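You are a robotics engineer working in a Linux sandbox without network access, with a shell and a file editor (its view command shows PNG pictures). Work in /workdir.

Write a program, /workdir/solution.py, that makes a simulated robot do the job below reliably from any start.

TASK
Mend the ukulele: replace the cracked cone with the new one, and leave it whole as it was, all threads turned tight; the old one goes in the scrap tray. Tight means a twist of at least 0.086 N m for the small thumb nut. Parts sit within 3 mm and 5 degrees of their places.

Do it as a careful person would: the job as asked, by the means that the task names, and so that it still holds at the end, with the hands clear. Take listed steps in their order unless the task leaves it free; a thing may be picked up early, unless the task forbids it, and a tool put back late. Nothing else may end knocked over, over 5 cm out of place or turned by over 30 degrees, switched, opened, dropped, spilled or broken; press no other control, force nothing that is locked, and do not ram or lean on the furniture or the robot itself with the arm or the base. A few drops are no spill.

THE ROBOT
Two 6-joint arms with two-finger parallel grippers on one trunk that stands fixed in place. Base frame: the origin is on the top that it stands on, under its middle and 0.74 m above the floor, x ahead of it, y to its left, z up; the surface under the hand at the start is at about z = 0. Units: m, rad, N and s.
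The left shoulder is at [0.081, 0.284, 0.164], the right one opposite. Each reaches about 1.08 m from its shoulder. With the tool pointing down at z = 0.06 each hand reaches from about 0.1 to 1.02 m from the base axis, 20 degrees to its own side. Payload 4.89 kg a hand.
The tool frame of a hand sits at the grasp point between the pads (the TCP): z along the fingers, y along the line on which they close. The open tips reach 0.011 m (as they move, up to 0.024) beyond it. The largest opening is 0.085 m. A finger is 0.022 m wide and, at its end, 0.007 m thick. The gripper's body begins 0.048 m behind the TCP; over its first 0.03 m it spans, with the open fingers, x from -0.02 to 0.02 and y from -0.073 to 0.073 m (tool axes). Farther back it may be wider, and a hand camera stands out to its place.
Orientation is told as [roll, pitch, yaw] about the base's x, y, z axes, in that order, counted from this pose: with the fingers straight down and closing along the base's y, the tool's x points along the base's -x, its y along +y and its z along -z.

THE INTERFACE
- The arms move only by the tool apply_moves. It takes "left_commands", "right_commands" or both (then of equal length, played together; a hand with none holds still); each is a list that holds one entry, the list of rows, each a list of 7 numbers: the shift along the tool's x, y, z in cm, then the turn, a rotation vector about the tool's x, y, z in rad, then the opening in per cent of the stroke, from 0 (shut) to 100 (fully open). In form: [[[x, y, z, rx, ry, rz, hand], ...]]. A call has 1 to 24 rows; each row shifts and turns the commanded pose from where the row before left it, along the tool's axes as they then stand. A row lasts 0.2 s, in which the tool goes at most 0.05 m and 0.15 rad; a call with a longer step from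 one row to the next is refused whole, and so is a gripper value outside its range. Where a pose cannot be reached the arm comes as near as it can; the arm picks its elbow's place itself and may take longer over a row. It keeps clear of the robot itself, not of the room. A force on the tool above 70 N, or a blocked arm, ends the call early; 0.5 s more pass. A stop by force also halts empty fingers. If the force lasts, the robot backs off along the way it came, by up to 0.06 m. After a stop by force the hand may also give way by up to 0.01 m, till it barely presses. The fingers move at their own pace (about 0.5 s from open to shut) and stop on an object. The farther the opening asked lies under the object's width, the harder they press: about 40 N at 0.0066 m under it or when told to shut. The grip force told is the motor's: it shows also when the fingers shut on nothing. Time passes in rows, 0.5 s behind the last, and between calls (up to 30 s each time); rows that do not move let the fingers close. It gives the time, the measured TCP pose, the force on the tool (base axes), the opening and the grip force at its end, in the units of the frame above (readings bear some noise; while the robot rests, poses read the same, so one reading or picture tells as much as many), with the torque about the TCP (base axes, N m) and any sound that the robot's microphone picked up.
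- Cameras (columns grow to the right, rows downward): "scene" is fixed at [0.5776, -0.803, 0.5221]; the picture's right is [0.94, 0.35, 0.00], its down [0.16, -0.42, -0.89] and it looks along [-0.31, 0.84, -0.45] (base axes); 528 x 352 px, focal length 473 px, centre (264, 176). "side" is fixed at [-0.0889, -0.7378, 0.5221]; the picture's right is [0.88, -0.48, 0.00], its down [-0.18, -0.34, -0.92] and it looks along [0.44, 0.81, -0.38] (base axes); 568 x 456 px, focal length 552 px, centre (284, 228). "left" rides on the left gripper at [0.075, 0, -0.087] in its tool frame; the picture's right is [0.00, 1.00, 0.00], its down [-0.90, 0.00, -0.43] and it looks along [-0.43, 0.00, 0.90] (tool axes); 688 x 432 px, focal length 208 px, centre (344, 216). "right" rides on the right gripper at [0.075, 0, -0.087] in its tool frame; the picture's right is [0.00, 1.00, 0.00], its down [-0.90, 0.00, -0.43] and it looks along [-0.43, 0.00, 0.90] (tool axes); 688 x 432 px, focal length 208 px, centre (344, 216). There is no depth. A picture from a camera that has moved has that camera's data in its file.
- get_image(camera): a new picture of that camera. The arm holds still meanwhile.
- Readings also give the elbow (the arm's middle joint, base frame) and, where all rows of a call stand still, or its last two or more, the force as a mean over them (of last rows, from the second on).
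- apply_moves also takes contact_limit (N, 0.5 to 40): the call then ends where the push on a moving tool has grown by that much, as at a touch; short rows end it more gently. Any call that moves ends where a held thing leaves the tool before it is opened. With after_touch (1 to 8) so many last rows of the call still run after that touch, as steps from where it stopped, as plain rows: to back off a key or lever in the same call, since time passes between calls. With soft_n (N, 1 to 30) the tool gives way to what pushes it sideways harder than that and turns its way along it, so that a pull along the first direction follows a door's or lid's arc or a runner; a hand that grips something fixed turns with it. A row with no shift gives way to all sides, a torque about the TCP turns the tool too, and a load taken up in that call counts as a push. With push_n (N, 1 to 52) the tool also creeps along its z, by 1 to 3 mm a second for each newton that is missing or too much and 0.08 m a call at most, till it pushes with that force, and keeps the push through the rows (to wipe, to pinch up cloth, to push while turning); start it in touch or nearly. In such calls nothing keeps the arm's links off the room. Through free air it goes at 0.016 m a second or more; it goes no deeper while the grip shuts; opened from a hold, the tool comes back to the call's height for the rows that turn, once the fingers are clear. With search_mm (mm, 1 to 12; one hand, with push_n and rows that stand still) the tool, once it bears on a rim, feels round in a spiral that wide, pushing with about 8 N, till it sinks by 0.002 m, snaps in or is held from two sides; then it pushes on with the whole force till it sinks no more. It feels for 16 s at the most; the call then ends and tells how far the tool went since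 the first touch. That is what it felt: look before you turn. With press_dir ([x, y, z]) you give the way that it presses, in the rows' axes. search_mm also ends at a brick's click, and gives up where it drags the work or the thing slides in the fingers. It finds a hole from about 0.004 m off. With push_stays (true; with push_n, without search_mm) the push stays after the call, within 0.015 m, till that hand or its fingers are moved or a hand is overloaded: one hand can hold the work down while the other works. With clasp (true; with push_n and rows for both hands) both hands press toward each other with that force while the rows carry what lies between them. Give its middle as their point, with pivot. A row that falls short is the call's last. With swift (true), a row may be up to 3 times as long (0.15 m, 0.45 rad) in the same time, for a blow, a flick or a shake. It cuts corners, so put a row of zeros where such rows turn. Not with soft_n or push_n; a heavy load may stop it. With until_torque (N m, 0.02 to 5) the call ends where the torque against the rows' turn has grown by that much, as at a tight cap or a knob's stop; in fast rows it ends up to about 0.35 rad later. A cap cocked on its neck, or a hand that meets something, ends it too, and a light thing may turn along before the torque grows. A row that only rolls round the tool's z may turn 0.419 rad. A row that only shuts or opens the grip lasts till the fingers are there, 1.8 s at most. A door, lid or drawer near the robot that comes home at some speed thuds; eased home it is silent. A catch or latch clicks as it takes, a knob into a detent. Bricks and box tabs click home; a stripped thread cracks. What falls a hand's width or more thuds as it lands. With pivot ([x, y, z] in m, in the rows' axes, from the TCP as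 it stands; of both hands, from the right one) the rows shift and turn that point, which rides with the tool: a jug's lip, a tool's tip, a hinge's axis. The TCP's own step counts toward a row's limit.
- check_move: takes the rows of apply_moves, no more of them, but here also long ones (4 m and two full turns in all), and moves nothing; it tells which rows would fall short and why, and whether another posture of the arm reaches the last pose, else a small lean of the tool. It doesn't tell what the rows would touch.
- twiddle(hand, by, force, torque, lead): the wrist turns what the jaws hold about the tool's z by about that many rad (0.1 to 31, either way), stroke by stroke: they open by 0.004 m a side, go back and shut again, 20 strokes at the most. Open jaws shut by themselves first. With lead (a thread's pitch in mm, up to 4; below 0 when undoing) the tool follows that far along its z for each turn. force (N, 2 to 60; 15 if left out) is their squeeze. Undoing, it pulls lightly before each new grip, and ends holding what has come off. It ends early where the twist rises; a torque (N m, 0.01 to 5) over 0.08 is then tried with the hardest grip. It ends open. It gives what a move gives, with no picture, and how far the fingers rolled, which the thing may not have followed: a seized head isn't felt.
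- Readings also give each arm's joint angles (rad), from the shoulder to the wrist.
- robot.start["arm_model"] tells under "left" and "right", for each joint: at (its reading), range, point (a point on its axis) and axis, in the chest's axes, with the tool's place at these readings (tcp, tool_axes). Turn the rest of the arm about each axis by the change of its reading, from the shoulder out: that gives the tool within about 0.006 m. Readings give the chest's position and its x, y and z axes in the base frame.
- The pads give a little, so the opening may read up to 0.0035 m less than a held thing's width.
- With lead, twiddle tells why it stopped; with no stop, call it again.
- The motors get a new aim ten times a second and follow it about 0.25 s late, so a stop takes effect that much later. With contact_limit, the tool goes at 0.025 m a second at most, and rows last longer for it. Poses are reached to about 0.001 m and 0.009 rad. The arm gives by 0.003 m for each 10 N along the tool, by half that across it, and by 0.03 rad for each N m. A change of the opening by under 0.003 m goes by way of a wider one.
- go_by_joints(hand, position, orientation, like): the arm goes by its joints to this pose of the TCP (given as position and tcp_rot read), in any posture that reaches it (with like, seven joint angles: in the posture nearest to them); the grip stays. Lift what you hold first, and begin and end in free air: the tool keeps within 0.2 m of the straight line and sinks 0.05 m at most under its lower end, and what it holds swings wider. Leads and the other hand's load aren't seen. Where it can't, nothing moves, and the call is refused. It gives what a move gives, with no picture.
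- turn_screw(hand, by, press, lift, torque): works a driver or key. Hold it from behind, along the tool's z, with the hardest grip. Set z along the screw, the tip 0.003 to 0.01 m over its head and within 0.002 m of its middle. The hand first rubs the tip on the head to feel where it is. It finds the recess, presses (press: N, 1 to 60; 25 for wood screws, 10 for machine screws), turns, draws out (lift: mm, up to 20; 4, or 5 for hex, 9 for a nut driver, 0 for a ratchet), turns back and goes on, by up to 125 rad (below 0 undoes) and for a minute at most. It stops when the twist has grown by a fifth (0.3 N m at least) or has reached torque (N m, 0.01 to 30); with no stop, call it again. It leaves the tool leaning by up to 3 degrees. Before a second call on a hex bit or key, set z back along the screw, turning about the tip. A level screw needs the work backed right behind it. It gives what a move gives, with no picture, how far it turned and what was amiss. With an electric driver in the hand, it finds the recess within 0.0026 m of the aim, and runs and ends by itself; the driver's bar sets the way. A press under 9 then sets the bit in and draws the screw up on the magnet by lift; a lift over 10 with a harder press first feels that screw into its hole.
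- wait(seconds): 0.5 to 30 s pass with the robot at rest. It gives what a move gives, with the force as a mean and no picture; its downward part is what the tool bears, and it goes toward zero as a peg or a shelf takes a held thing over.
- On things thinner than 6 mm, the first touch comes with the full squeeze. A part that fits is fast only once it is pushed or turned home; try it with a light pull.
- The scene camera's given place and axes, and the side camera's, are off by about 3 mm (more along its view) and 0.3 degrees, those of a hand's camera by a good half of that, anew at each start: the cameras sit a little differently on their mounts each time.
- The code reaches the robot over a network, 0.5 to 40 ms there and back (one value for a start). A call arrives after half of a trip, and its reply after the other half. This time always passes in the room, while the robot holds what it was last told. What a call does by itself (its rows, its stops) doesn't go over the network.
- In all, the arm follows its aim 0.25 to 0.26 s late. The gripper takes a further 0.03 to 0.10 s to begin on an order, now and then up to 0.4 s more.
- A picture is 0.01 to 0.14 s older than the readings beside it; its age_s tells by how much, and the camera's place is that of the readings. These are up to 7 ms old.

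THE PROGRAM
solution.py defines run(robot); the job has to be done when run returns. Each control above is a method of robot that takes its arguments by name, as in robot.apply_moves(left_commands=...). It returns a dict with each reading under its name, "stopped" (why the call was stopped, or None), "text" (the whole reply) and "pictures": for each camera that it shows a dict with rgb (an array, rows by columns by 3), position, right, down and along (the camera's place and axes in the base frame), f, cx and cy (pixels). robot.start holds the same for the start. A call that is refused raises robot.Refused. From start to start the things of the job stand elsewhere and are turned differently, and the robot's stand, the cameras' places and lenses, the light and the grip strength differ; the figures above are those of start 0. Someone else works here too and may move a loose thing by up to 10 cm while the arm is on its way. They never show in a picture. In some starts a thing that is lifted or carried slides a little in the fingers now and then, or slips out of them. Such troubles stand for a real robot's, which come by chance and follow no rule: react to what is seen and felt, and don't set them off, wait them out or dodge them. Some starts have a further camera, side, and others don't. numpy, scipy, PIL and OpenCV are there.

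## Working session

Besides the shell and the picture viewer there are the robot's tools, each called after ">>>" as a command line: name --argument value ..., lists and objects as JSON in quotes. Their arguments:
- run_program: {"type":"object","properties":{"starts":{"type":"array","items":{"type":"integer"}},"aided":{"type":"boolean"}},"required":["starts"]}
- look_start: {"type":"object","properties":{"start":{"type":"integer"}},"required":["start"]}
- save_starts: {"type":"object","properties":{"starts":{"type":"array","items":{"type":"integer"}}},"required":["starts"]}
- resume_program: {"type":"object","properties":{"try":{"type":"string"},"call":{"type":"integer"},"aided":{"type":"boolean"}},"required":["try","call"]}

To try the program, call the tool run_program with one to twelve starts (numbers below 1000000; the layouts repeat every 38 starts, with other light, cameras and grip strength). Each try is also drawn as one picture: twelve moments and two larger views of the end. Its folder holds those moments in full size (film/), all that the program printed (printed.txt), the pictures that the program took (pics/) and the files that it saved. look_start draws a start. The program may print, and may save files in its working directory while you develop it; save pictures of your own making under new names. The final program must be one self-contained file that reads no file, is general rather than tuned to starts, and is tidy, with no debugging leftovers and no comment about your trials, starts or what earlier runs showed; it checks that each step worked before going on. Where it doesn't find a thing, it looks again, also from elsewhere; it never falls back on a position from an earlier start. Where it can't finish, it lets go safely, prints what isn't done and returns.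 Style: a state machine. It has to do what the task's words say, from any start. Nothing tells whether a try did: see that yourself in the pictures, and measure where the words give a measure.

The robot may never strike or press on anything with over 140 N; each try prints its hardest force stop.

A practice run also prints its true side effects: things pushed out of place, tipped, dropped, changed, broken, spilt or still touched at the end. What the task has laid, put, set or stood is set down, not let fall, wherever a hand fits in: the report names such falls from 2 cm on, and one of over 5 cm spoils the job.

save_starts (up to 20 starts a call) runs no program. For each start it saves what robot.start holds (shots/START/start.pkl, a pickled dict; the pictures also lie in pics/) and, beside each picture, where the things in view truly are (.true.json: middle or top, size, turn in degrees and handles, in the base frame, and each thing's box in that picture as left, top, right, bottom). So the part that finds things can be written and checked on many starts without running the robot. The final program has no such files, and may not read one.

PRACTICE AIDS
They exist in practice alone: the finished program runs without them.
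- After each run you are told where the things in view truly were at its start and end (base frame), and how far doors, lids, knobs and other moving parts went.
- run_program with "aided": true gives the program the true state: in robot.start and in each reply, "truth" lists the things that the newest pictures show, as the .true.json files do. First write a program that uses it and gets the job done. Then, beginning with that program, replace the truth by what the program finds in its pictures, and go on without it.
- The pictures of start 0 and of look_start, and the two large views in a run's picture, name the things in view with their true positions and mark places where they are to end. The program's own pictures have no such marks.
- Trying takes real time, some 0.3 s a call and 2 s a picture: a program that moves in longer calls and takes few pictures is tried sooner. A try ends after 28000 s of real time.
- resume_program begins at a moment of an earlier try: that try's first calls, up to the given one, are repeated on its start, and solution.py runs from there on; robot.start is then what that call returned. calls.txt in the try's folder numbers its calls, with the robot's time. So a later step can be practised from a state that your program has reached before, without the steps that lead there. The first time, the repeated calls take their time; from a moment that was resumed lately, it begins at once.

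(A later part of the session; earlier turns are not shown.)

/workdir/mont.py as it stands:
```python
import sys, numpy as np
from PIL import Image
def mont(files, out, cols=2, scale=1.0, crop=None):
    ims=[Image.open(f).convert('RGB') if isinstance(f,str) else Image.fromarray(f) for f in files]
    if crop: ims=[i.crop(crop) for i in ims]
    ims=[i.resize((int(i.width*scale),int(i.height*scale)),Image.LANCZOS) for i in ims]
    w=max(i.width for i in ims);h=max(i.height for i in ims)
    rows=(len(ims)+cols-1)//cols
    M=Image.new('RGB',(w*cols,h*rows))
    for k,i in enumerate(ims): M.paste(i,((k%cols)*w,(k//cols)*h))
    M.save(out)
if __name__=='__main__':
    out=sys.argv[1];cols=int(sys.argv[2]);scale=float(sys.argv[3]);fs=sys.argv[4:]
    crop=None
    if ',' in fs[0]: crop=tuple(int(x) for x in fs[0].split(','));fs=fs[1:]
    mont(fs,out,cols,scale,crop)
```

>>> run_program --starts '[3,22,26,24]' --aided true

```text
start 3: the program ran to its end; ended at 77 s after 88 calls; force stops 0; side effects: none; picture: runs/005_start3/film.png
truly, at the start (base frame, m): new cone middle [0.079, 0.27, 0.014], turned 78.0 degrees; biscuit bridge middle [0.307, -0.02, 0.077], turned -90.0 degrees; cover plate middle [0.307, -0.02, 0.086], turned -90.0 degrees; tailpiece middle [0.307, 0.064, 0.081], turned -90.0 degrees; small thumb nut middle [0.307, 0.064, 0.086], turned -90.0 degrees; small thumb nut middle [0.373, -0.072, 0.083], turned -90.0 degrees; small thumb nut middle [0.241, -0.072, 0.083], turned -90.0 degrees; cracked cone middle [0.307, -0.02, 0.059], turned -90.0 degrees; scrap tray top [0.524, 0.207, 0.004], turned -96.0 degrees; scrap tray middle [0.524, 0.207, 0.018], turned -96.0 degrees; leaflet middle [0.614, -0.152, 0.133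], turned -93.0 degrees; resonator ukulele middle [0.307, -0.218, 0.047], turned -90.0 degrees
truly, at the end (base frame, m): new cone middle [0.079, 0.27, 0.014], turned 78.0 degrees; biscuit bridge middle [0.307, -0.02, 0.077], turned -90.0 degrees; cover plate middle [0.307, -0.02, 0.086], turned -90.0 degrees; tailpiece middle [0.307, 0.064, 0.081], turned -90.0 degrees; small thumb nut middle [0.307, 0.064, 0.086], turned -90.0 degrees; small thumb nut middle [0.373, -0.072, 0.083], turned -90.0 degrees; small thumb nut middle [0.241, -0.072, 0.083], turned -90.0 degrees; cracked cone middle [0.307, -0.02, 0.059], turned -90.0 degrees; scrap tray top [0.524, 0.207, 0.004], turned -96.0 degrees; resonator ukulele middle [0.307, -0.218, 0.047], turned -90.0 degrees; leaflet middle [0.614, -0.152, 0.133], turned -93.0 degrees; scrap tray middle [0.524, 0.207, 0.018], turned -96.0 degrees
ches the last pose from here)'}
right [np.float64(0.079), np.float64(0.27), 0.045] {'stopped': None, 'right hand would fall short': 'row 1 (row 1: the arm would meet the other arm; short by 0.173 m and 0.733 rad; no clear posture reaches the last pose from here)'}
right [np.float64(0.079), np.float64(0.27), 0.045] {'stopped': None, 'right hand would fall short': 'row 1 (row 1: the arm would meet the other arm; short by 0.193 m and 0.803 rad; no clear posture reaches the last pose from here)'}
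right [np.float64(0.079), np.float64(0.27), 0.045] {'stopped': None, 'right hand would fall short': 'row 1 (row 1: the arm would meet the other arm; short by 0.153 m and 1.012 rad; no clear posture reaches the last pose from here)'}
right 0 [ 72.7  -0.4 -87.2] [-4.301e-01  3.000e-04  9.028e-01] [-7.e-04  1.e+00 -7.e-04]
right -1.57 [ 74.5   2.3 -87.4] [-4.309e-01 -7.000e-04  9.024e-01] [-1.8e-03  1.0e+00 -1.0e-04]
right 1.57 [ 76.1   1.9 -87.5] [-4.292e-01  6.000e-04  9.032e-01] [-2.0000e-04  1.0001e+00 -7.0000e-04]
right 0 [ 72.9  -0.6 -88.3] [-4.301e-01  8.000e-04  9.028e-01] [-0.0011  1.     -0.0015]
[-0.7, -1.2, -1.2][-0.1, 0.5, 0.2][-0.1, 0.6, 0.1][0.8, 0.2, -0.1][0.8, 0.3, -0.0][-0.3, 0.5, -0.0] [0.0, -0.002, 0.002]
[-0.3, 0.1, -0.2][0.7, -0.3, -0.4][0.3, -0.2, -0.4][-1.1, -0.0, 0.5][0.1, -0.1, 0.0][0.1, -0.1, 0.1] [0.0, 0.005, 0.002]
[-0.4, 0.9, 0.2][0.0, -0.8, 0.1][0.1, -0.1, -0.3][0.2, -0.1, -0.3][0.1, -0.1, -0.2][-0.7, -0.4, -0.3] [-0.005, -0.002, 0.002]
[0.1, -0.3, 0.3][0.3, -0.3, 0.5][-0.2, 0.7, 0.4][-0.2, 0.2, 0.5][0.0, 0.2, -0.7][0.0, 0.3, -0.7] [-0.002, 0.007, -0.007]
left 0 [ 75.6   0.1 -86.9] [-0.432   0.      0.9018] [-1.3e-03  1.0e+00 -6.0e-04]
left -1.57 [ 74.8  -0.2 -86.5] [-4.299e-01 -4.000e-04  9.029e-01] [-1.3e-03  1.0e+00 -2.0e-04]
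left 1.57 [ 74.9   0.4 -87. ] [-0.4306 -0.      0.9025] [-7.e-04  1.e+00 -3.e-04]
left 0 [ 74.7   0.3 -86.8] [-4.304e-01 -3.000e-04  9.026e-01] [-6.e-04  1.e+00  1.e-04]
[-3.5, -29.9, 1.5][-4.5, -30.8, 1.6][-5.2, -31.3, 1.5][-6.1, -31.7, 1.3][-6.3, -32.9, 1.5][-7.3, -32.5, 1.3] [-0.014, 0.002, 2.403]
[-34.0, 4.8, -15.6][-34.4, 3.8, -15.5][-35.6, 3.2, -15.5][-36.1, 2.0, -15.7][-36.1, 2.0, -15.7][-37.2, 1.0, -15.4] [-0.035, 0.002, 2.386]
[-30.5, -5.5, -22.8][-31.1, -5.9, -22.8][-31.7, -7.0, -22.8][-32.7, -6.5, -22.8][-33.0, -7.6, -23.0][-33.6, -8.6, -23.0] [-0.054, 0.003, 2.367]
[13.1, -29.8, -21.4][12.4, -30.1, -21.5][12.1, -30.9, -21.4][10.9, -31.7, -21.4][10.9, -31.7, -21.5][9.7, -32.3, -21.5] [-0.063, 0.0, 2.349]

start 22: the program ran to its end; ended at 86 s after 88 calls; force stops 0; side effects: none; picture: runs/005_start22/film.png
truly, at the start (base frame, m): new cone middle [0.013, 0.184, 0.014], turned 98.0 degrees; biscuit bridge middle [0.257, -0.02, 0.077], turned -90.0 degrees; cover plate middle [0.257, -0.02, 0.086], turned -90.0 degrees; tailpiece middle [0.257, 0.064, 0.081], turned -90.0 degrees; small thumb nut middle [0.257, 0.064, 0.086], turned -90.0 degrees; small thumb nut middle [0.323, -0.072, 0.083], turned -90.0 degrees; small thumb nut middle [0.191, -0.072, 0.083], turned -90.0 degrees; cracked cone middle [0.257, -0.02, 0.059], turned -90.0 degrees; scrap tray top [0.476, 0.217, 0.004], turned -105.0 degrees; leaflet middle [0.541, -0.177, 0.133], turned -93.0 degrees; scrap tray middle [0.476, 0.217, 0.018], turned -105.0 degrees; resonator ukulele middle [0.257, -0.218, 0.047], turned -90.0 degrees
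truly, at the end (base frame, m): new cone middle [0.013, 0.184, 0.014], turned 98.0 degrees; biscuit bridge middle [0.257, -0.02, 0.077], turned -90.0 degrees; cover plate middle [0.257, -0.02, 0.086], turned -90.0 degrees; tailpiece middle [0.257, 0.064, 0.081], turned -90.0 degrees; small thumb nut middle [0.257, 0.064, 0.086], turned -90.0 degrees; small thumb nut middle [0.323, -0.072, 0.083], turned -90.0 degrees; small thumb nut middle [0.191, -0.072, 0.083], turned -90.0 degrees; cracked cone middle [0.257, -0.02, 0.059], turned -90.0 degrees; scrap tray top [0.476, 0.217, 0.004], turned -105.0 degrees; leaflet middle [0.541, -0.177, 0.133], turned -93.0 degrees; scrap tray middle [0.476, 0.217, 0.018], turned -105.0 degrees; resonator ukulele middle [0.257, -0.218, 0.047], turned -90.0 degrees
), np.float64(0.184), 0.045] {'stopped': None, 'right hand would fall short': 'row 1 (row 1: the arm would meet the other arm; short by 0.082 m and 0.349 rad; no clear posture reaches the last pose from here; it does with the tool turned by [0.0, -0.262, 0.0] rad about the base axes)'}
right [np.float64(0.013), np.float64(0.184), 0.045] {'stopped': None, 'right hand would fall short': 'row 1 (row 1: the arm would meet the other arm; short by 0.137 m and 0.593 rad; no clear posture reaches the last pose from here)'}
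right [np.float64(0.013), np.float64(0.184), 0.045] {'stopped': None, 'right hand would fall short': 'row 1 (row 1: the arm would meet the other arm; short by 0.052 m and 0.367 rad; no clear posture reaches the last pose from here; it does with the tool turned by [0.07, -0.524, 0.0] rad about the base axes)'}
right 0 [ 74.5  -1.3 -87. ] [-4.292e-01 -3.000e-04  9.032e-01] [1.e-03 1.e+00 8.e-04]
right -1.57 [ 74.1   1.1 -87.1] [-4.309e-01 -9.000e-04  9.024e-01] [-1.e-04  1.e+00  9.e-04]
right 1.57 [ 76.3  -0.7 -87.5] [-4.306e-01  6.000e-04  9.025e-01] [-0.e+00  1.e+00 -8.e-04]
right 0 [ 74.   -1.2 -87.7] [-4.287e-01 -9.000e-04  9.035e-01] [0.0011 1.     0.0016]
[0.3, 0.2, -0.1][-0.0, -0.2, -0.4][0.3, 0.1, -0.1][-0.0, -0.2, 0.1][-0.5, 0.8, -0.0][-0.1, -0.3, -0.1] [0.002, 0.0, -0.002]
[0.4, 1.0, 0.3][-0.1, 0.1, -0.1][-0.1, 0.1, -0.1][0.2, -0.5, -0.3][-0.0, -0.3, 1.2][0.3, -0.4, -0.6] [0.006, 0.002, -0.002]
[-0.2, 0.5, 0.9][-0.4, 0.7, -0.4][0.2, -0.5, -0.2][0.2, -0.5, -0.4][0.1, -0.4, -0.2][0.1, -0.4, -0.3] [-0.002, -0.002, 0.007]
[-0.7, 0.8, 0.6][0.3, -0.0, -0.1][0.3, 0.1, 0.1][0.2, 0.1, 0.2][0.3, 0.1, 0.0][-0.7, -0.2, 0.1] [0.0, 0.004, -0.002]
left 0 [ 75.1   0.1 -87. ] [-4.284e-01  4.000e-04  9.037e-01] [1.2e-03 1.0e+00 1.0e-04]
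left -1.57 [ 75.1  -0.6 -87.2] [-0.4297 -0.0016  0.9029] [1.0e-04 1.0e+00 1.9e-03]
left 1.57 [ 75.    0.3 -87.3] [-0.4303  0.002   0.9028] [ 0.0011  1.     -0.0017]
left 0 [ 75.3   0.1 -87. ] [-4.290e-01 -3.000e-04  9.033e-01] [5.e-04 1.e+00 7.e-04]
[-0.4, 0.4, 0.5][-0.4, 0.4, 0.4][0.5, 0.3, 0.4][-0.1, -0.1, -0.4][-0.0, -0.1, -0.5][0.1, -0.2, 0.6] [-0.004, 0.0, -0.005]
[0.2, 0.4, -0.5][0.3, 0.1, -0.1][-0.6, -0.2, -0.1][0.6, -0.0, 0.0][0.6, 0.1, -0.1][-0.5, -0.3, 0.0] [-0.003, 0.0, 0.004]
[0.1, 0.4, -0.1][0.2, -0.1, 1.1][0.0, 0.1, -0.1][0.0, 0.1, 0.0][0.0, 0.2, 0.0][0.0, 0.1, -0.1] [0.007, 0.003, 0.009]
[0.6, -0.2, -0.2][-0.1, -0.9, -0.3][0.5, 0.4, -0.2][-0.7, 0.1, -0.3][-0.7, 0.1, -0.3][0.4, 0.3, 0.8] [0.002, -0.007, 0.0]

start 26: the program ran to its end; ended at 86 s after 88 calls; force stops 0; side effects: none; picture: runs/005_start26/film.png
truly, at the start (base frame, m): new cone middle [0.073, 0.244, 0.014], turned 167.0 degrees; biscuit bridge middle [0.257, -0.02, 0.077], turned -90.0 degrees; cover plate middle [0.257, -0.02, 0.086], turned -90.0 degrees; tailpiece middle [0.257, 0.064, 0.081], turned -90.0 degrees; small thumb nut middle [0.257, 0.064, 0.086], turned -90.0 degrees; small thumb nut middle [0.323, -0.072, 0.083], turned -90.0 degrees; small thumb nut middle [0.191, -0.072, 0.083], turned -90.0 degrees; cracked cone middle [0.257, -0.02, 0.059], turned -90.0 degrees; scrap tray top [0.391, 0.265, 0.004], turned -125.0 degrees; leaflet middle [0.57, -0.126, 0.133], turned -87.0 degrees; scrap tray middle [0.391, 0.265, 0.018], turned -125.0 degrees; resonator ukulele middle [0.257, -0.218, 0.047], turned -90.0 degrees
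truly, at the end (base frame, m): new cone middle [0.073, 0.244, 0.014], turned 167.0 degrees; biscuit bridge middle [0.257, -0.02, 0.077], turned -90.0 degrees; cover plate middle [0.257, -0.02, 0.086], turned -90.0 degrees; tailpiece middle [0.257, 0.064, 0.081], turned -90.0 degrees; small thumb nut middle [0.257, 0.064, 0.086], turned -90.0 degrees; small thumb nut middle [0.323, -0.072, 0.083], turned -90.0 degrees; small thumb nut middle [0.191, -0.072, 0.083], turned -90.0 degrees; cracked cone middle [0.257, -0.02, 0.059], turned -90.0 degrees; scrap tray top [0.391, 0.265, 0.004], turned -125.0 degrees; scrap tray middle [0.391, 0.265, 0.018], turned -125.0 degrees; leaflet middle [0.57, -0.126, 0.133], turned -87.0 degrees; resonator ukulele middle [0.257, -0.218, 0.047], turned -90.0 degrees
w 1 (row 1: the arm would meet the other arm; short by 0.156 m and 0.0 rad; no clear posture reaches the last pose from here)'}
right [np.float64(0.073), np.float64(0.244), 0.045] {'stopped': None, 'right hand would fall short': 'row 1 (row 1: the arm would meet the other arm; short by 0.147 m and 0.628 rad; no clear posture reaches the last pose from here)'}
right [np.float64(0.073), np.float64(0.244), 0.045] {'stopped': None, 'right hand would fall short': 'row 1 (row 1: the arm would meet the other arm; short by 0.177 m and 0.768 rad; no clear posture reaches the last pose from here)'}
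right [np.float64(0.073), np.float64(0.244), 0.045] {'stopped': None, 'right hand would fall short': 'row 1 (row 1: the arm would meet the other arm; short by 0.138 m and 0.96 rad; no clear posture reaches the last pose from here)'}
right 0 [ 77.    0.4 -87.4] [-0.4287  0.0011  0.9034] [ 1.7e-03  1.0e+00 -5.0e-04]
right -1.57 [ 75.4  -1.6 -87.2] [-0.43   -0.0013  0.9028] [6.0e-04 1.0e+00 1.6e-03]
right 1.57 [ 74.9   1.9 -87.2] [-0.4309  0.0012  0.9025] [ 9.e-04  1.e+00 -7.e-04]
right 0 [ 76.6   0.  -86.8] [-0.4285  0.0013  0.9035] [ 1.7e-03  1.0e+00 -6.0e-04]
[0.6, -0.6, 0.4][0.6, -1.0, -0.0][-0.2, 0.3, -0.1][0.1, 0.6, -0.5][-0.1, -0.1, -0.3][-0.2, -0.0, -0.4] [-0.005, -0.006, 0.0]
[0.6, -0.1, -0.6][-0.2, -0.6, 0.7][0.2, 0.5, -0.5][-0.0, 0.4, 0.4][-0.1, -0.3, 0.3][-0.1, -0.3, 0.3] [0.0, -0.003, 0.0]
[0.2, 0.0, -0.7][0.2, 0.0, -0.4][-0.2, 0.2, 0.6][-0.4, 0.2, 0.9][0.3, -0.3, -0.6][0.2, -0.3, -0.6] [0.0, -0.003, 0.0]
[-0.4, 0.4, 0.3][-0.2, 0.3, 0.3][-0.2, 0.3, 0.0][0.7, 0.1, 0.3][-0.2, 0.4, 0.2][-0.6, -0.9, -0.3] [0.0, -0.005, 0.0]
left 0 [ 74.6   0.3 -87.1] [-4.292e-01  6.000e-04  9.032e-01] [0.0014 1.     0.    ]
left -1.57 [ 75.1   0.2 -86.8] [-4.303e-01  3.000e-04  9.026e-01] [1.2e-03 1.0e+00 2.0e-04]
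left 1.57 [ 74.8  -0.3 -86.9] [-4.303e-01  9.000e-04  9.026e-01] [ 1.800e-03  9.999e-01 -2.000e-04]
left 0 [ 74.8   0.1 -87. ] [-4.293e-01  1.000e-04  9.032e-01] [1.3e-03 1.0e+00 4.0e-04]
[-0.7, 1.1, -0.8][0.4, 0.5, 0.5][0.3, -0.6, -0.4][0.3, -0.6, -0.5][0.6, 0.3, 0.7][-0.6, -0.4, 0.9] [0.005, -0.004, 0.007]
[0.7, 0.6, -0.5][0.4, -0.2, -0.5][0.4, -0.2, -0.5][-0.5, 0.2, 0.2][-0.5, 0.3, 0.2][-0.5, 0.2, 0.1] [0.005, -0.003, -0.001]
[0.4, -0.2, -0.6][0.3, -0.1, 0.5][0.1, 0.1, 0.3][-0.2, -0.9, -0.2][-0.4, 0.4, -0.2][0.6, 0.2, -0.2] [0.005, -0.003, -0.001]
[-0.5, 0.4, 0.0][-0.6, -0.8, 0.2][0.7, -0.3, -0.1][-0.3, 0.2, 0.1][-0.2, 0.3, 0.2][-0.3, -0.8, 0.2] [0.003, -0.007, -0.002]

start 24: the program ran to its end; ended at 89 s after 88 calls; force stops 0; side effects: none; picture: runs/005_start24/film.png
truly, at the start (base frame, m): new cone middle [0.324, 0.274, 0.014], turned -71.0 degrees; biscuit bridge middle [0.357, 0.03, 0.077], turned -90.0 degrees; cover plate middle [0.357, 0.03, 0.086], turned -90.0 degrees; tailpiece middle [0.357, 0.114, 0.081], turned -90.0 degrees; small thumb nut middle [0.357, 0.114, 0.086], turned -90.0 degrees; small thumb nut middle [0.423, -0.022, 0.083], turned -90.0 degrees; small thumb nut middle [0.291, -0.022, 0.083], turned -90.0 degrees; cracked cone middle [0.357, 0.03, 0.059], turned -90.0 degrees; scrap tray top [0.615, 0.27, 0.004], turned -116.0 degrees; leaflet middle [0.673, -0.139, 0.133], turned -88.0 degrees; scrap tray middle [0.615, 0.27, 0.018], turned -116.0 degrees; resonator ukulele middle [0.357, -0.168, 0.047], turned -90.0 degrees
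truly, at the end (base frame, m): new cone middle [0.324, 0.274, 0.014], turned -71.0 degrees; biscuit bridge middle [0.357, 0.03, 0.077], turned -90.0 degrees; cover plate middle [0.357, 0.03, 0.086], turned -90.0 degrees; tailpiece middle [0.357, 0.114, 0.081], turned -90.0 degrees; small thumb nut middle [0.357, 0.114, 0.086], turned -90.0 degrees; small thumb nut middle [0.423, -0.022, 0.083], turned -90.0 degrees; small thumb nut middle [0.291, -0.022, 0.083], turned -90.0 degrees; cracked cone middle [0.357, 0.03, 0.059], turned -90.0 degrees; scrap tray top [0.615, 0.27, 0.004], turned -116.0 degrees; scrap tray middle [0.615, 0.27, 0.018], turned -116.0 degrees; resonator ukulele middle [0.357, -0.168, 0.047], turned -90.0 degrees; leaflet middle [0.673, -0.139, 0.133], turned -88.0 degrees
cone [0.324 0.274 0.014]
left [np.float64(0.324), np.float64(0.274), 0.045] {'stopped': None, 'every row is in reach': ''}
left [np.float64(0.324), np.float64(0.274), 0.15] {'stopped': None, 'every row is in reach': ''}
[8.3]  right p=[0.2496, -0.0011, 0.2494] e=[-0.001, 0.0, 0.0] F=[0.6, -0.1, -0.4] T=[0.01, -0.01, -0.03] gap=0.0851 gf=0.1 q=[0.85, -0.094, 0.0, 1.911, 1.815, 1.573, 0.85] stop=None
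right [np.float64(0.324), np.float64(0.274), 0.045] {'stopped': None, 'every row is in reach': ''}
right [np.float64(0.324), np.float64(0.274), 0.045] {'stopped': None, 'every row is in reach': ''}
right [np.float64(0.324), np.float64(0.274), 0.045] {'stopped': None, 'every row is in reach': ''}
right [np.float64(0.324), np.float64(0.274), 0.045] {'stopped': None, 'every row is in reach': ''}
right 0 [ 74.3   1.2 -87.4] [-4.315e-01 -8.000e-04  9.021e-01] [-3.e-04  1.e+00  7.e-04]
right -1.57 [ 76.1   0.8 -87.4] [-4.313e-01  6.000e-04  9.022e-01] [-9.0e-04  1.0e+00 -1.1e-03]
right 1.57 [ 74.   -0.9 -87.1] [-0.4307 -0.0024  0.9024] [0.     1.     0.0028]
right 0 [ 74.7   1.2 -87.7] [-0.4324 -0.0011  0.9017] [-1.2e-03  1.0e+00  6.0e-04]
[1.1, 0.5, -0.7][-0.3, 0.2, 0.3][-0.3, 0.2, 0.3][-0.3, 0.2, 0.3][0.6, -0.1, 0.2][-0.0, -0.1, -0.0] [0.0, -0.002, 0.002]
[0.5, 0.1, 0.0][0.5, 0.3, 0.0][0.4, 0.3, 0.0][-0.6, -0.6, 0.2][-0.6, -0.6, 0.2][0.1, 0.6, 0.4] [0.0, -0.001, 0.0]
[0.2, -0.1, -0.8][0.2, 0.2, 0.0][-0.9, 0.1, -0.2][0.4, -0.1, 0.0][0.1, 0.1, -0.1][0.2, -0.1, -0.3] [-0.004, 0.0, 0.0]
[-1.2, 0.3, -0.1][-0.1, -0.2, -0.4][0.0, -0.1, 0.9][-0.1, -0.2, -0.4][0.0, -0.6, 0.0][0.2, 0.5, 0.2] [0.0, 0.004, 0.0]
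left 0 [ 75.2  -0.3 -87. ] [-0.4315 -0.0012  0.9021] [-6.e-04  1.e+00  1.e-03]
left -1.57 [ 74.7  -0.1 -87.2] [-0.43    0.0022  0.9027] [-4.0e-04  1.0e+00 -2.6e-03]
left 1.57 [ 75.4   0.1 -87.1] [-0.4295 -0.0015  0.9031] [1.0e-04 1.0e+00 1.8e-03]
left 0 [ 75.   -0.2 -87.3] [-0.4324 -0.0013  0.9017] [-1.6e-03  1.0e+00  7.0e-04]
[0.6, -0.2, -0.8][0.8, -0.2, -1.0][-0.5, -0.0, -0.0][-0.1, 1.0, -0.1][0.4, 0.1, -0.1][0.4, 0.1, -0.1] [-0.003, 0.003, -0.003]
[-0.6, -1.2, 0.4][0.5, -0.0, 0.2][-0.5, 0.5, 0.1][-0.5, 0.3, 0.1][0.3, -0.0, 0.1][0.5, 0.1, -0.3] [-0.004, 0.004, -0.004]
[0.2, 0.1, -1.0][0.2, 0.3, 0.1][0.1, 0.2, 0.0][-0.2, -0.7, 0.0][-0.6, -0.2, 0.4][-0.1, 0.1, -0.1] [-0.002, 0.004, 0.004]
[0.1, 0.5, 0.5][-0.1, -0.2, -0.3][0.1, -0.1, -0.3][-0.1, -0.1, -0.3][-0.1, -0.1, -0.3][0.2, -0.0, 0.9] [-0.003, 0.005, -0.002]
```

```bash
cd /workdir; ls -d runs/*; ls -l --time-style=full-iso runs/*/printed.txt runs/*/solution.py
```

```text
runs/003_start0
runs/004_start0
runs/005_start22
runs/005_start24
runs/005_start26
runs/005_start3
-rw-r--r-- 1 agent agent  4094 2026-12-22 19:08:02.957673232 +0000 runs/003_start0/printed.txt
-rw-r--r-- 1 agent agent  3282 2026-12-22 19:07:39.182652051 +0000 runs/003_start0/solution.py
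-rw-r--r-- 1 agent agent 13117 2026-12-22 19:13:19.625333236 +0000 runs/004_start0/printed.txt
-rw-r--r-- 1 agent agent  3685 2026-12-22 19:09:19.542825180 +0000 runs/004_start0/solution.py
-rw-r--r-- 1 agent agent  3371 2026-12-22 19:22:18.853309020 +0000 runs/005_start22/printed.txt
-rw-r--r-- 1 agent agent  3935 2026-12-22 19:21:35.321350479 +0000 runs/005_start22/solution.py
-rw-r--r-- 1 agent agent  2442 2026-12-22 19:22:17.645309074 +0000 runs/005_start24/printed.txt
-rw-r--r-- 1 agent agent  3935 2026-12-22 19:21:33.974365159 +0000 runs/005_start24/solution.py
-rw-r--r-- 1 agent agent  3425 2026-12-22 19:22:17.725309070 +0000 runs/005_start26/printed.txt
-rw-r--r-- 1 agent agent  3935 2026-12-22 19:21:33.876444347 +0000 runs/005_start26/solution.py
-rw-r--r-- 1 agent agent  3519 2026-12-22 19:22:20.905979190 +0000 runs/005_start3/printed.txt
-rw-r--r-- 1 agent agent  3935 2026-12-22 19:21:37.331435475 +0000 runs/005_start3/solution.py
```

```bash
cd /workdir; for s in 3 22 26; do head -5 runs/005_start$s/printed.txt | sed 's/np.float64//g' | cut -c1-420; done; grep -A0 '^left' runs/005_start3/printed.txt | tail -4 | cut -c1-100; python3 mont.py /tmp/a.png 1 0.8 runs/005_start3/film.png; ls runs/005_start3/film
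```

```text
cone [0.079 0.27  0.014]
left [(0.079), (0.27), 0.045] {'stopped': None, 'left hand would fall short': "row 1 (row 1: the arm would meet the robot's body; short by 0.17 m and 0.0 rad; no clear posture reaches the last pose from here; it does with the tool turned by [0.524, 0.0, 0.0] rad about the base axes)"}
left [(0.079), (0.27), 0.15] {'stopped': None, 'left hand would fall short': "row 1 (row 1: the arm would meet the robot's body; short by 0.103 m and 0.0 rad; no clear posture reaches the last pose from here; it does with the tool turned by [0.262, 0.0, 0.0] rad about the base axes)"}
[7.3]  right p=[0.2486, 0.0009, 0.248] e=[-0.002, 0.0, 0.0] F=[-0.2, -0.8, -0.3] T=[0.02, -0.01, -0.01] gap=0.0852 gf=0.0 q=[0.855, -0.089, 0.0, 1.911, 1.819, 1.573, 0.855] stop=None
right [(0.079), (0.27), 0.045] {'stopped': None, 'right hand would fall short': 'row 1 (row 1: the arm would meet the other arm; short by 0.173 m and 0.0 rad; no clear posture reaches the last pose from here)'}
cone [0.013 0.184 0.014]
left [(0.013), (0.184), 0.045] {'stopped': None, 'left hand would fall short': "row 1 (row 1: the arm would meet the robot's body; short by 0.184 m and 0.0 rad; another posture of the arm reaches the last pose)"}
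left [(0.013), (0.184), 0.15] {'stopped': None, 'every row is in reach': ''}
[7.3]  right p=[0.2497, -0.0004, 0.2489] e=[-0.005, 0.001, 0.0] F=[-0.1, 0.7, 0.1] T=[-0.03, -0.02, 0.02] gap=0.0854 gf=0.1 q=[0.852, -0.091, 0.0, 1.908, 1.812, 1.573, 0.852] stop=None
right [(0.013), (0.184), 0.045] {'stopped': None, 'right hand would fall short': 'row 1 (row 1: the arm would meet the other arm; short by 0.105 m and 0.0 rad; no clear posture reaches the last pose from here; it does with the tool turned by [0.0, -0.262, 0.0] rad about the base axes)'}
cone [0.073 0.244 0.014]
left [(0.073), (0.244), 0.045] {'stopped': None, 'left hand would fall short': "row 1 (row 1: the arm would meet the robot's body; short by 0.168 m and 0.0 rad; no clear posture reaches the last pose from here; it does with the tool turned by [0.262, 0.0, 0.0] rad about the base axes)"}
left [(0.073), (0.244), 0.15] {'stopped': None, 'left hand would fall short': "row 1 (row 1: the arm would meet the robot's body; short by 0.061 m and 0.0 rad; no clear posture reaches the last pose from here; it does with the tool turned by [0.192, 0.192, 0.0] rad about the base axes)"}
[7.5]  right p=[0.2501, -0.0007, 0.2497] e=[-0.002, 0.0, 0.0] F=[0.0, -0.1, 0.0] T=[0.0, 0.06, -0.01] gap=0.0854 gf=0.0 q=[0.85, -0.093, 0.0, 1.909, 1.815, 1.573, 0.85] stop=None
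right [(0.073), (0.244), 0.045] {'stopped': None, 'right hand would fall short': 'row 1 (row 1: the arm would meet the other arm; short by 0.156 m and 0.0 rad; no clear posture reaches the last pose from here)'}
left 0 [ 75.6   0.1 -86.9] [-0.432   0.      0.9018] [-1.3e-03  1.0e+00 -6.0e-04]
left -1.57 [ 74.8  -0.2 -86.5] [-4.299e-01 -4.000e-04  9.029e-01] [-1.3e-03  1.0e+00 -2.0e-04]
left 1.57 [ 74.9   0.4 -87. ] [-0.4306 -0.      0.9025] [-7.e-04  1.e+00 -3.e-04]
left 0 [ 74.7   0.3 -86.8] [-4.304e-01 -3.000e-04  9.026e-01] [-6.e-04  1.e+00  1.e-04]
00_0s.png
01_5s.png
02_15s.png
03_21s.png
04_26s.png
05_37s.png
06_42s.png
07_56s.png
08_61s.png
09_66s.png
10_76s.png
11_77s.png
```

View /tmp/a.png

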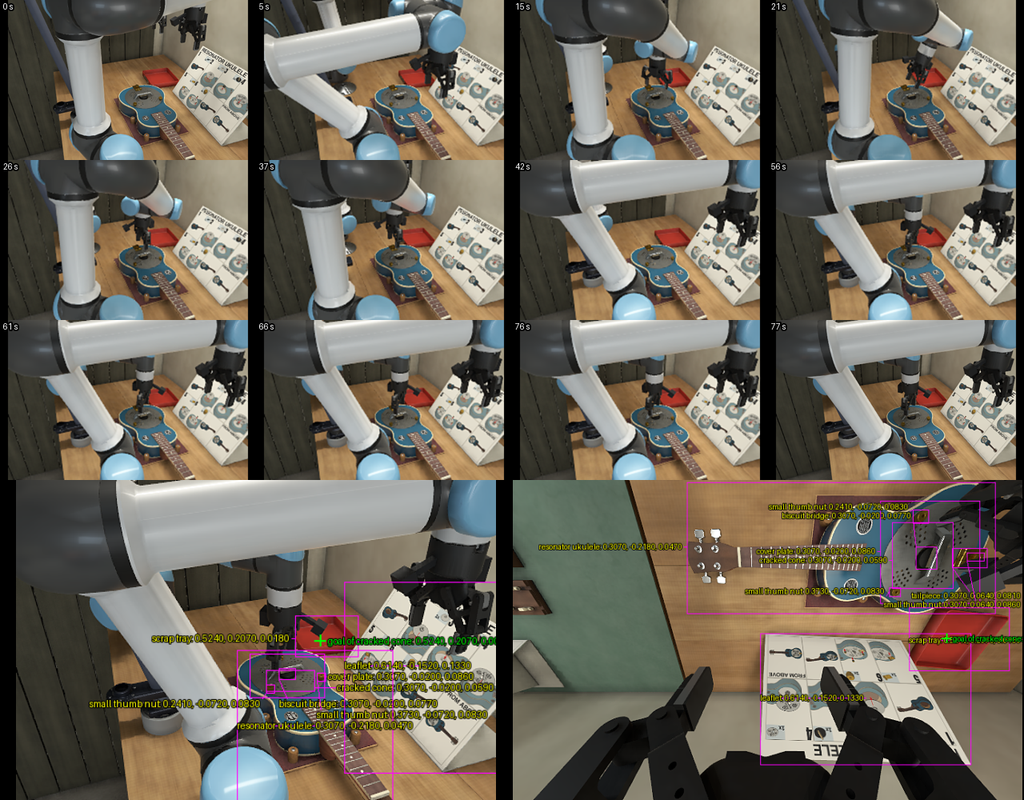

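```bash
cd /workdir; cat > dev/vis.py <<'E'
import json, numpy as np, cv2
from PIL import Image
def load(path):
    d=json.load(open(path+'.json'));d={k:(np.array(v) if isinstance(v,list) else v) for k,v in d.items()}
    d['rgb']=np.array(Image.open(path+'.png').convert('RGB'));return d
def proj(c,P):
    d=np.asarray(P)-c['position'];z=d@c['along']
    return np.stack([c['cx']+c['f']*(d@c['right'])/z,c['cy']+c['f']*(d@c['down'])/z],-1)
def rect(c,ctr,z,half,res,grid=0.01,off=0.5):
    hx,hy=half if hasattr(half,'__len__') else (half,half)
    xs=np.arange(-hx,hx+1e-9,res);ys=np.arange(-hy,hy+1e-9,res)
    X,Y=np.meshgrid(xs,ys,indexing='ij')
    uv=(proj(c,np.stack([X+ctr[0],Y+ctr[1],X*0+z],-1))-off).astype(np.float32)
    im=cv2.remap(c['rgb'],uv[...,0],uv[...,1],cv2.INTER_CUBIC)
    if grid:
        for i in np.arange(-int(hx/grid),int(hx/grid)+1):
            r=int(round((i*grid+hx)/res))
            cv2.putText(im,str(int(round(i*grid*1000))),(0,r+4),0,0.35,(255,0,0))
            for j in np.arange(-int(hy/grid),int(hy/grid)+1):
                q=int(round((j*grid+hy)/res));cv2.drawMarker(im,(q,r),(255,0,0) if i*j==0 else (0,255,0),cv2.MARKER_CROSS,5)
                if i==0: cv2.putText(im,str(int(round(j*grid*1000))),(q-10,10),0,0.35,(255,0,0))
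    return im
def save(im,p='/tmp/a.png'): Image.fromarray(im).save(p)
E
cat > /tmp/c.py <<'E'
import sys; sys.path.insert(0,'/workdir/dev')
from vis import *
c=load('runs/003_start0/pics/007_left')
save(rect(c,(0.307,-0.08),0.074,(0.14,0.2),0.00027,0.02))
c=load('runs/003_start0/pics/004_left')
save(rect(c,(0.3,0.0),0.0,(0.45,0.7),0.001,0.1),'/tmp/b.png')
E
python3 /tmp/c.py
```

```text
(no output)
```

View /tmp/a.png

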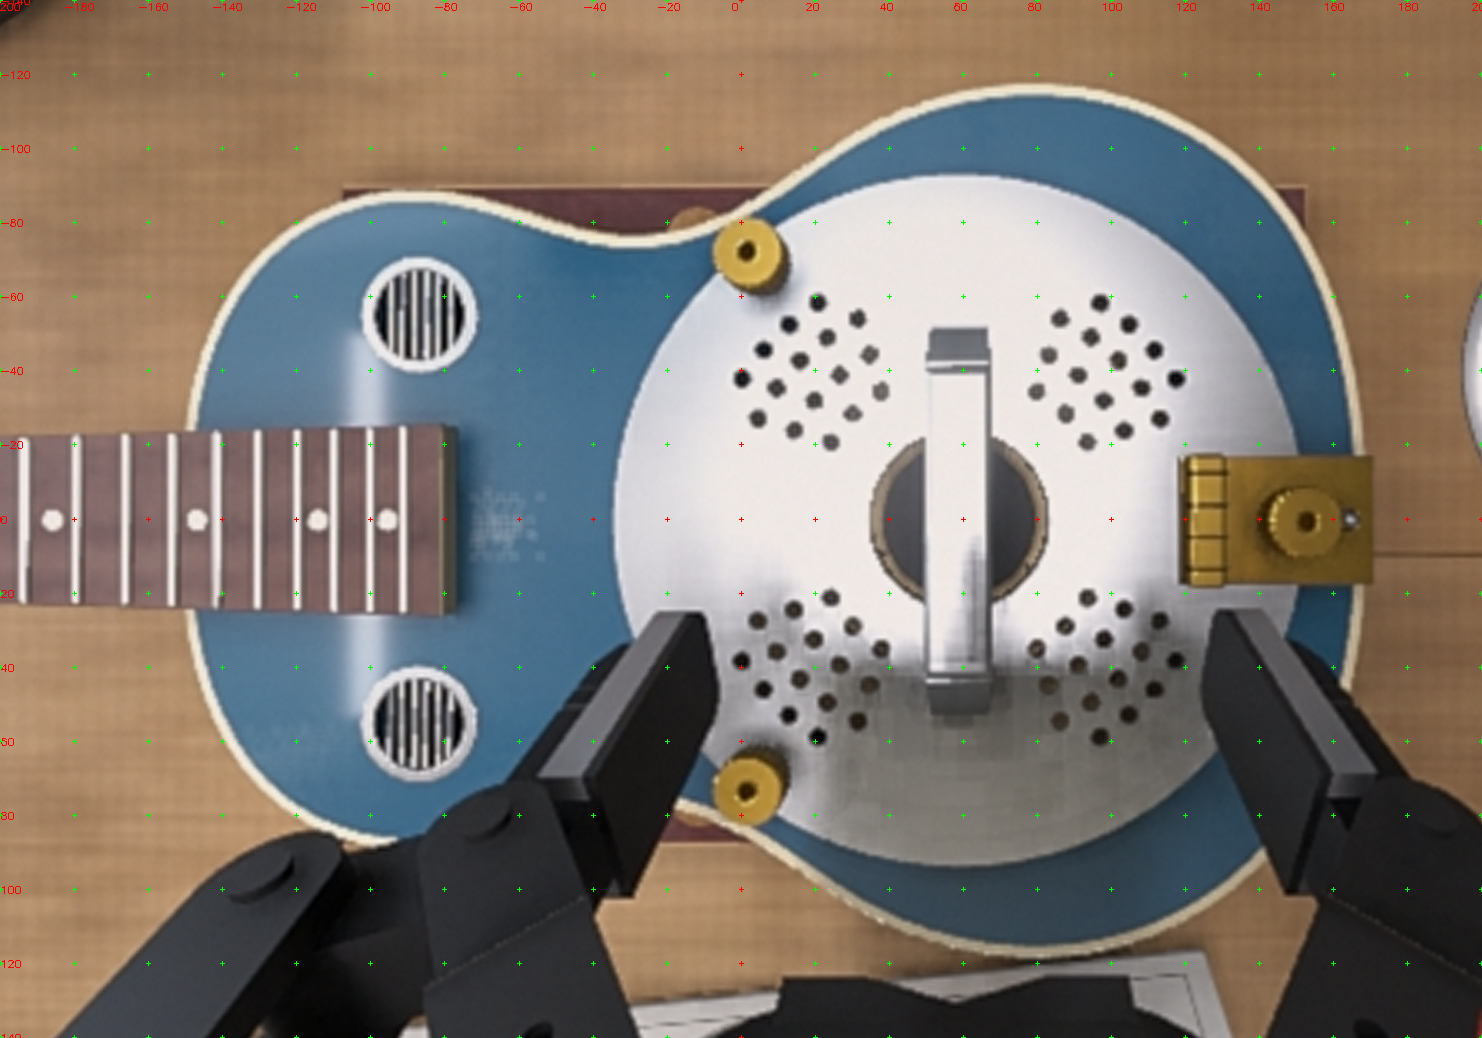

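```bash
cd /workdir; cat > dev/base.py <<'E'
import math, pickle, time
import numpy as np, cv2
from scipy.spatial.transform import Rotation as Rot
R0=np.diag([-1.,1.,-1.])
PI=math.pi
LOG=[];PICS=[]
def log(*a):
    with open('log.txt','a') as f: print(*a,file=f)
def rot(yaw=0.,pitch=0.,roll=0.):
    return Rot.from_euler('xyz',[roll,pitch,yaw]).as_matrix()@R0
def wrap(a): return (a+PI)%(2*PI)-PI
class Arm:
    def __init__(s,robot,side):
        s.r=robot;s.side=side;s.sync(robot.start)
        s.open=0. if s.gf>15 else min(100.,s.gap/0.085*100)
    def sync(s,rep):
        s.last=rep
        s.p=np.array(rep[s.side+'_position'],float)
        e=rep[s.side+'_tcp_rot'];s.R=rot(e[2],e[1],e[0])
        s.F=np.array(rep.get(s.side+'_mean force',rep[s.side+'_wrist_force']));s.T=np.array(rep[s.side+'_wrist_torque'])
        s.gap=rep[s.side+'_finger_gap'];s.gf=rep[s.side+'_grip_force'];s.q=rep[s.side+'_joint angles']
        y=(s.q[6]-s.q[0])*(1 if s.side=='left' else -1)
        s.e=np.array([y+wrap(e[2]-y),e[1],e[0]])
        return rep
    def show(s,tag=''):
        ex={k:v for k,v in s.last.items() if k not in('stopped','text','clock','truth','pictures') and not k.startswith(('left','right','chest'))}
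        log(f"[{s.last['clock']:.1f}] {tag} {s.side[0]} p={(s.p*1000).round(1).tolist()} e={s.e.round(3).tolist()} F={s.F.round(1).tolist()} T={s.T.tolist()} gap={s.gap} gf={s.gf} {s.last['stopped'] or ''} {ex or ''}")
    def rows(s,p,e,step=0.04):
        d=np.asarray(p)-s.p;de=np.asarray(e)-s.e
        n=max(1,math.ceil(np.linalg.norm(d)/step),math.ceil(np.linalg.norm(de)/0.14))
        out=[];Rc=s.R
        for i in range(1,n+1):
            Rn=rot(*(s.e+de*i/n))
            out.append([*(Rc.T@d/n*100),*Rot.from_matrix(Rc.T@Rn).as_rotvec(),s.open]);Rc=Rn
        return out
    def play(s,rows,**k):
        rows=[[float(x) for x in r] for r in rows]
        for i in range(0,len(rows),24):
            rep=s.sync(s.r.apply_moves(**{s.side+'_commands':[rows[i:i+24]]},**k))
            if rep['stopped']: break
        return rep
    def go(s,p,yaw=None,pitch=0.,step=0.04,opening=None,**k):
        if opening is not None: s.open=opening
        return s.play(s.rows(p,[s.e[0] if yaw is None else yaw,pitch,0.],step),**k)
    def settle(s,p,yaw,tol=0.0004,ytol=0.01,n=8):
        p=np.array(p,float);e=np.array([yaw,0,0])
        for i in range(n):
            d=p-s.p
            if np.hypot(*d[:2])<tol and abs(d[2])<0.001 and abs(e-s.e)[0]<ytol: break
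            g=1. if np.linalg.norm(d)>0.002 else 0.7
            s.play(s.rows(s.p+g*d,s.e+(e-s.e)*g,0.02))
        return i
    def grip(s,opening,n=1):
        s.open=opening
        return s.play([[0,0,0,0,0,0,opening]]*n)
    def down(s,dist,limit=3.,step=0.001):
        return s.play(s.rows(s.p-[0,0,dist],s.e,step),contact_limit=limit)
    def pic(s,tag=''):
        rep=s.r.get_image(camera=s.side);p=dict(rep['pictures'][s.side]);s.truth=rep.get('truth')
        p.update(tcp=s.p.copy(),R=s.R.copy(),tag=tag,side=s.side,truth=s.truth,gap=s.gap)
        PICS.append(p);pickle.dump(p,open(f'p{len(PICS):03d}.pkl','wb'));log('pic',len(PICS),tag)
        return p
    def th(s,name,near=None):
        c=[t for t in (s.truth or []) if t['name']==name and 'centre' in t]
        if not c: return None
        near=s.p if near is None else near
        t=min(c,key=lambda t:np.linalg.norm(np.array(t['centre'][:2])-near[:2]))
        log('   truth',name,t['centre'],t['yaw'],t['tilt'],t['foot_top_z']);return t
def truth(rep,name):
    return [t for t in rep['truth'] if t['name']==name and 'centre' in t]
def reach(gap): return float(np.interp(gap,[0,.017,.025,.039,.051,.0853],[.0243,.0243,.0239,.0227,.0208,.0108]))
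E
cat > dev/e4.py <<'E'
NUT='small thumb nut'
def run(robot):
    L=Arm(robot,'left');Rr=Arm(robot,'right')
    c=np.array(truth(robot.start,'cover plate')[0]['centre']);c[2]=0
    V=lambda x,y,z: c+np.array([x,y,z])/1000
    Rr.go([0.4,-0.45,0.42],0);Rr.go([0.25,-0.52,0.45],0);Rr.show('park')
    L.go(V(0,100,300),0);L.go(V(20,0,170),0,0.4);L.pic('over')
    L.go(V(0,0,140),0);L.pic('over')
    for (x,y,tip),(px,py) in (((0,84,88.5),(0,-114)),((66,-52,79),(48,-108)),((-66,-52,79),(-48,-108))):
        L.go(V(x,y,140),0,opening=35);L.pic('nut');t=L.th(NUT);p=np.array(t['centre']);p[2]=tip/1000+.0243
        L.go(p+[0,0,.012]);L.settle(p,0);L.show('at nut')
        for k in range(5):
            L.sync(robot.twiddle(hand='left',by=-25,lead=-0.7,force=30,torque=0.3));L.show('tw')
            if L.last['stopped']: break
        L.open=0;L.pic('off');L.th(NUT)
        L.go([*L.p[:2],0.145]);L.go(V(x,y,145),0);L.pic('held');L.th(NUT)
        L.go(V(px,py,145),0);L.go(V(px,py,113));L.down(0.02);L.show('set');L.grip(35);L.go(V(px,py,140));L.pic('parked');L.th(NUT)
    L.go(V(0,84,140),-PI/2,opening=55);L.pic('tail');t=L.th('tailpiece');p=np.array(t['centre'])+[0,-0.015,0];p[2]=0.0765+reach(.034)
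    L.go(p+[0,0,.012]);L.settle(p,-PI/2);L.grip(0,2);L.show('tail');L.pic('tail held')
    L.go(L.p+[0,0,.01],step=.003);L.show();L.go(L.p+[0,0,.035]);L.pic('tail up');L.th('tailpiece')
    L.go(V(58,-165,145));L.go(V(58,-165,108));L.down(0.02);L.show('set');L.grip(50);L.go(V(58,-165,140));L.pic('tail parked');L.th('tailpiece')
    L.go(V(0,0,145),0,opening=35);L.pic('plate');t=L.th('cover plate');p=np.array(t['centre']);p[2]=0.091+.0243
    L.go(p+[0,0,.012]);L.settle(p,0);L.grip(0,2);L.show('plate');L.pic('plate held')
    L.go(L.p+[0,0,.012],step=.003);L.show();L.pic('plate up');L.go(L.p+[0,0,.03]);L.pic('plate up');L.th('cover plate')
    L.go(V(-220,-60,160));L.go(V(-220,-200,160));L.go(V(-220,-200,55));L.down(0.022);L.show('set');L.grip(40);L.go(V(-220,-200,90));L.pic('plate parked');L.th('cover plate')
    L.go(V(-220,-200,160),opening=100);L.pic('plate parked')
    L.go(V(0,0,150),0,0.4);L.pic('open');L.th('biscuit bridge')
    L.go(V(0,0,120),0);L.pic('open')
    L.go(V(0,40,120),-PI/2);L.pic('open')
    L.go(V(0,0,120),-PI/2);L.pic('open')
    L.go(V(0,0,130),0,opening=20)
    p=V(0,0,80+24.3);L.go(p+[0,0,.012]);L.settle(p,0);L.grip(0,2);L.show('bisc');L.pic('bisc held')
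    L.go(L.p+[0,0,.012],step=.003);L.show();L.go(L.p+[0,0,.03]);L.pic('bisc up');L.th('biscuit bridge');L.th('cracked cone')
    L.go(V(-58,-150,150));L.go(V(-58,-150,120));L.down(0.02);L.show('set');L.grip(25);L.go(V(-58,-150,140));L.pic('bisc parked');L.th('biscuit bridge')
    L.go(V(-58,-110,125),-PI/2,opening=100);L.pic('bisc parked')
    L.go(V(0,0,150),0,0.4);L.pic('cone');L.go(V(0,0,110),0,opening=65);L.pic('cone');t=L.th('cracked cone');p=np.array(t['centre']);p[2]=0.066+reach(.038)
    L.go(p+[0,0,.012]);L.settle(p,0);L.grip(0,2);L.show('cone');L.pic('cone held')
    L.go(L.p+[0,0,.012],step=.003);L.show();L.go(L.p+[0,0,.05]);L.pic('cone up');L.th('cracked cone')
    tr=np.array(truth(robot.start,'scrap tray')[0]['centre'])
    L.go([c[0],c[1]+.2,.16]);L.go([tr[0],tr[1],.16]);L.pic('tray');L.th('scrap tray');L.go([tr[0],tr[1],.06]);L.down(0.022);L.show('set');L.grip(65);L.go([tr[0],tr[1],.16]);L.pic('in tray');L.th('cracked cone')
    L.go([c[0],c[1]+.2,.2],opening=100);L.go(V(0,0,150),0,0.4);L.pic('well');L.go(V(0,0,120),0);L.pic('well');L.go(V(0,30,120),-PI/2);L.pic('well');L.go(V(0,0,160),0)
E
cat dev/base.py dev/e4.py > solution.py
```

```text
(no output)
```

>>> run_program --starts '[0,1,14]' --aided true

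```text
start 0: the program ran to its end; ended at 686 s after 174 calls; force stops 0; side effects: none; picture: runs/006_start0/film.png
truly, at the start (base frame, m): new cone middle [0.253, 0.242, 0.014], turned 71.0 degrees; biscuit bridge middle [0.307, -0.02, 0.077], turned -90.0 degrees; cover plate middle [0.307, -0.02, 0.086], turned -90.0 degrees; tailpiece middle [0.307, 0.064, 0.081], turned -90.0 degrees; small thumb nut middle [0.307, 0.064, 0.086], turned -90.0 degrees; small thumb nut middle [0.373, -0.072, 0.083], turned -90.0 degrees; small thumb nut middle [0.241, -0.072, 0.083], turned -90.0 degrees; cracked cone middle [0.307, -0.02, 0.059], turned -90.0 degrees; scrap tray top [0.551, 0.222, 0.004], turned -78.0 degrees; leaflet middle [0.583, -0.13, 0.133], turned -84.0 degrees; scrap tray middle [0.551, 0.222, 0.018], turned -78.0 degrees; resonator ukulele middle [0.307, -0.218, 0.047], turned -90.0 degrees
truly, at the end (base frame, m): new cone middle [0.253, 0.242, 0.014], turned 71.0 degrees; biscuit bridge middle [0.248, -0.171, 0.084], turned -90.0 degrees; cover plate middle [0.133, -0.064, 0.053], turned -84.0 degrees; tailpiece middle [0.365, -0.169, 0.079], turned -90.0 degrees; small thumb nut middle [0.304, -0.133, 0.081], turned -90.0 degrees; small thumb nut middle [0.354, -0.126, 0.081], turned -90.0 degrees; small thumb nut middle [0.258, -0.127, 0.081], turned -90.0 degrees; cracked cone middle [0.551, 0.221, 0.018], turned -90.0 degrees; scrap tray top [0.551, 0.222, 0.004], turned -78.0 degrees; resonator ukulele middle [0.307, -0.217, 0.047], turned -90.0 degrees; leaflet middle [0.583, -0.13, 0.133], turned -84.0 degrees; scrap tray middle [0.551, 0.222, 0.018], turned -78.0 degrees

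start 1: the program ran to its end; ended at 669 s after 168 calls; force stops 0; side effects: none; picture: runs/006_start1/film.png
truly, at the start (base frame, m): new cone middle [0.243, 0.375, 0.014], turned -12.0 degrees; biscuit bridge middle [0.357, 0.03, 0.077], turned -90.0 degrees; cover plate middle [0.357, 0.03, 0.086], turned -90.0 degrees; tailpiece middle [0.357, 0.114, 0.081], turned -90.0 degrees; small thumb nut middle [0.357, 0.114, 0.086], turned -90.0 degrees; small thumb nut middle [0.423, -0.022, 0.083], turned -90.0 degrees; small thumb nut middle [0.291, -0.022, 0.083], turned -90.0 degrees; cracked cone middle [0.357, 0.03, 0.059], turned -90.0 degrees; scrap tray top [0.48, 0.298, 0.004], turned -112.0 degrees; leaflet middle [0.654, -0.073, 0.133], turned -94.0 degrees; resonator ukulele middle [0.357, -0.168, 0.047], turned -90.0 degrees; scrap tray middle [0.48, 0.298, 0.018], turned -112.0 degrees
truly, at the end (base frame, m): new cone middle [0.243, 0.375, 0.014], turned -12.0 degrees; biscuit bridge middle [0.297, -0.119, 0.084], turned -90.0 degrees; cover plate middle [0.154, -0.025, 0.018], turned -87.0 degrees; tailpiece middle [0.415, -0.119, 0.079], turned -89.0 degrees; small thumb nut middle [0.356, -0.082, 0.081], turned -91.0 degrees; small thumb nut middle [0.405, -0.078, 0.081], turned -87.0 degrees; small thumb nut middle [0.309, -0.078, 0.081], turned -82.0 degrees; cracked cone middle [0.479, 0.298, 0.018], turned -89.0 degrees; scrap tray top [0.48, 0.298, 0.004], turned -112.0 degrees; resonator ukulele middle [0.357, -0.166, 0.047], turned -89.0 degrees; leaflet middle [0.654, -0.073, 0.133], turned -94.0 degrees; scrap tray middle [0.48, 0.298, 0.018], turned -112.0 degrees

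start 14: the program ran to its end; ended at 670 s after 159 calls; force stops 0; side effects: none; picture: runs/006_start14/film.png
truly, at the start (base frame, m): new cone middle [0.228, 0.292, 0.014], turned -173.0 degrees; biscuit bridge middle [0.307, -0.02, 0.077], turned -90.0 degrees; cover plate middle [0.307, -0.02, 0.086], turned -90.0 degrees; tailpiece middle [0.307, 0.064, 0.081], turned -90.0 degrees; small thumb nut middle [0.307, 0.064, 0.086], turned -90.0 degrees; small thumb nut middle [0.373, -0.072, 0.083], turned -90.0 degrees; small thumb nut middle [0.241, -0.072, 0.083], turned -90.0 degrees; cracked cone middle [0.307, -0.02, 0.059], turned -90.0 degrees; scrap tray top [0.516, 0.251, 0.004], turned -74.0 degrees; leaflet middle [0.618, -0.151, 0.133], turned -93.0 degrees; scrap tray middle [0.516, 0.251, 0.018], turned -74.0 degrees; resonator ukulele middle [0.307, -0.218, 0.047], turned -90.0 degrees
truly, at the end (base frame, m): new cone middle [0.228, 0.292, 0.014], turned -173.0 degrees; biscuit bridge middle [0.246, -0.169, 0.084], turned -90.0 degrees; cover plate middle [0.148, -0.058, 0.057], turned -85.0 degrees; tailpiece middle [0.364, -0.17, 0.079], turned -89.0 degrees; small thumb nut middle [0.306, -0.131, 0.081], turned -89.0 degrees; small thumb nut middle [0.355, -0.128, 0.081], turned -89.0 degrees; small thumb nut middle [0.26, -0.128, 0.081], turned -83.0 degrees; cracked cone middle [0.515, 0.25, 0.018], turned -89.0 degrees; scrap tray top [0.516, 0.251, 0.004], turned -74.0 degrees; resonator ukulele middle [0.307, -0.216, 0.047], turned -89.0 degrees; leaflet middle [0.618, -0.151, 0.133], turned -93.0 degrees; scrap tray middle [0.516, 0.251, 0.018], turned -74.0 degrees
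```

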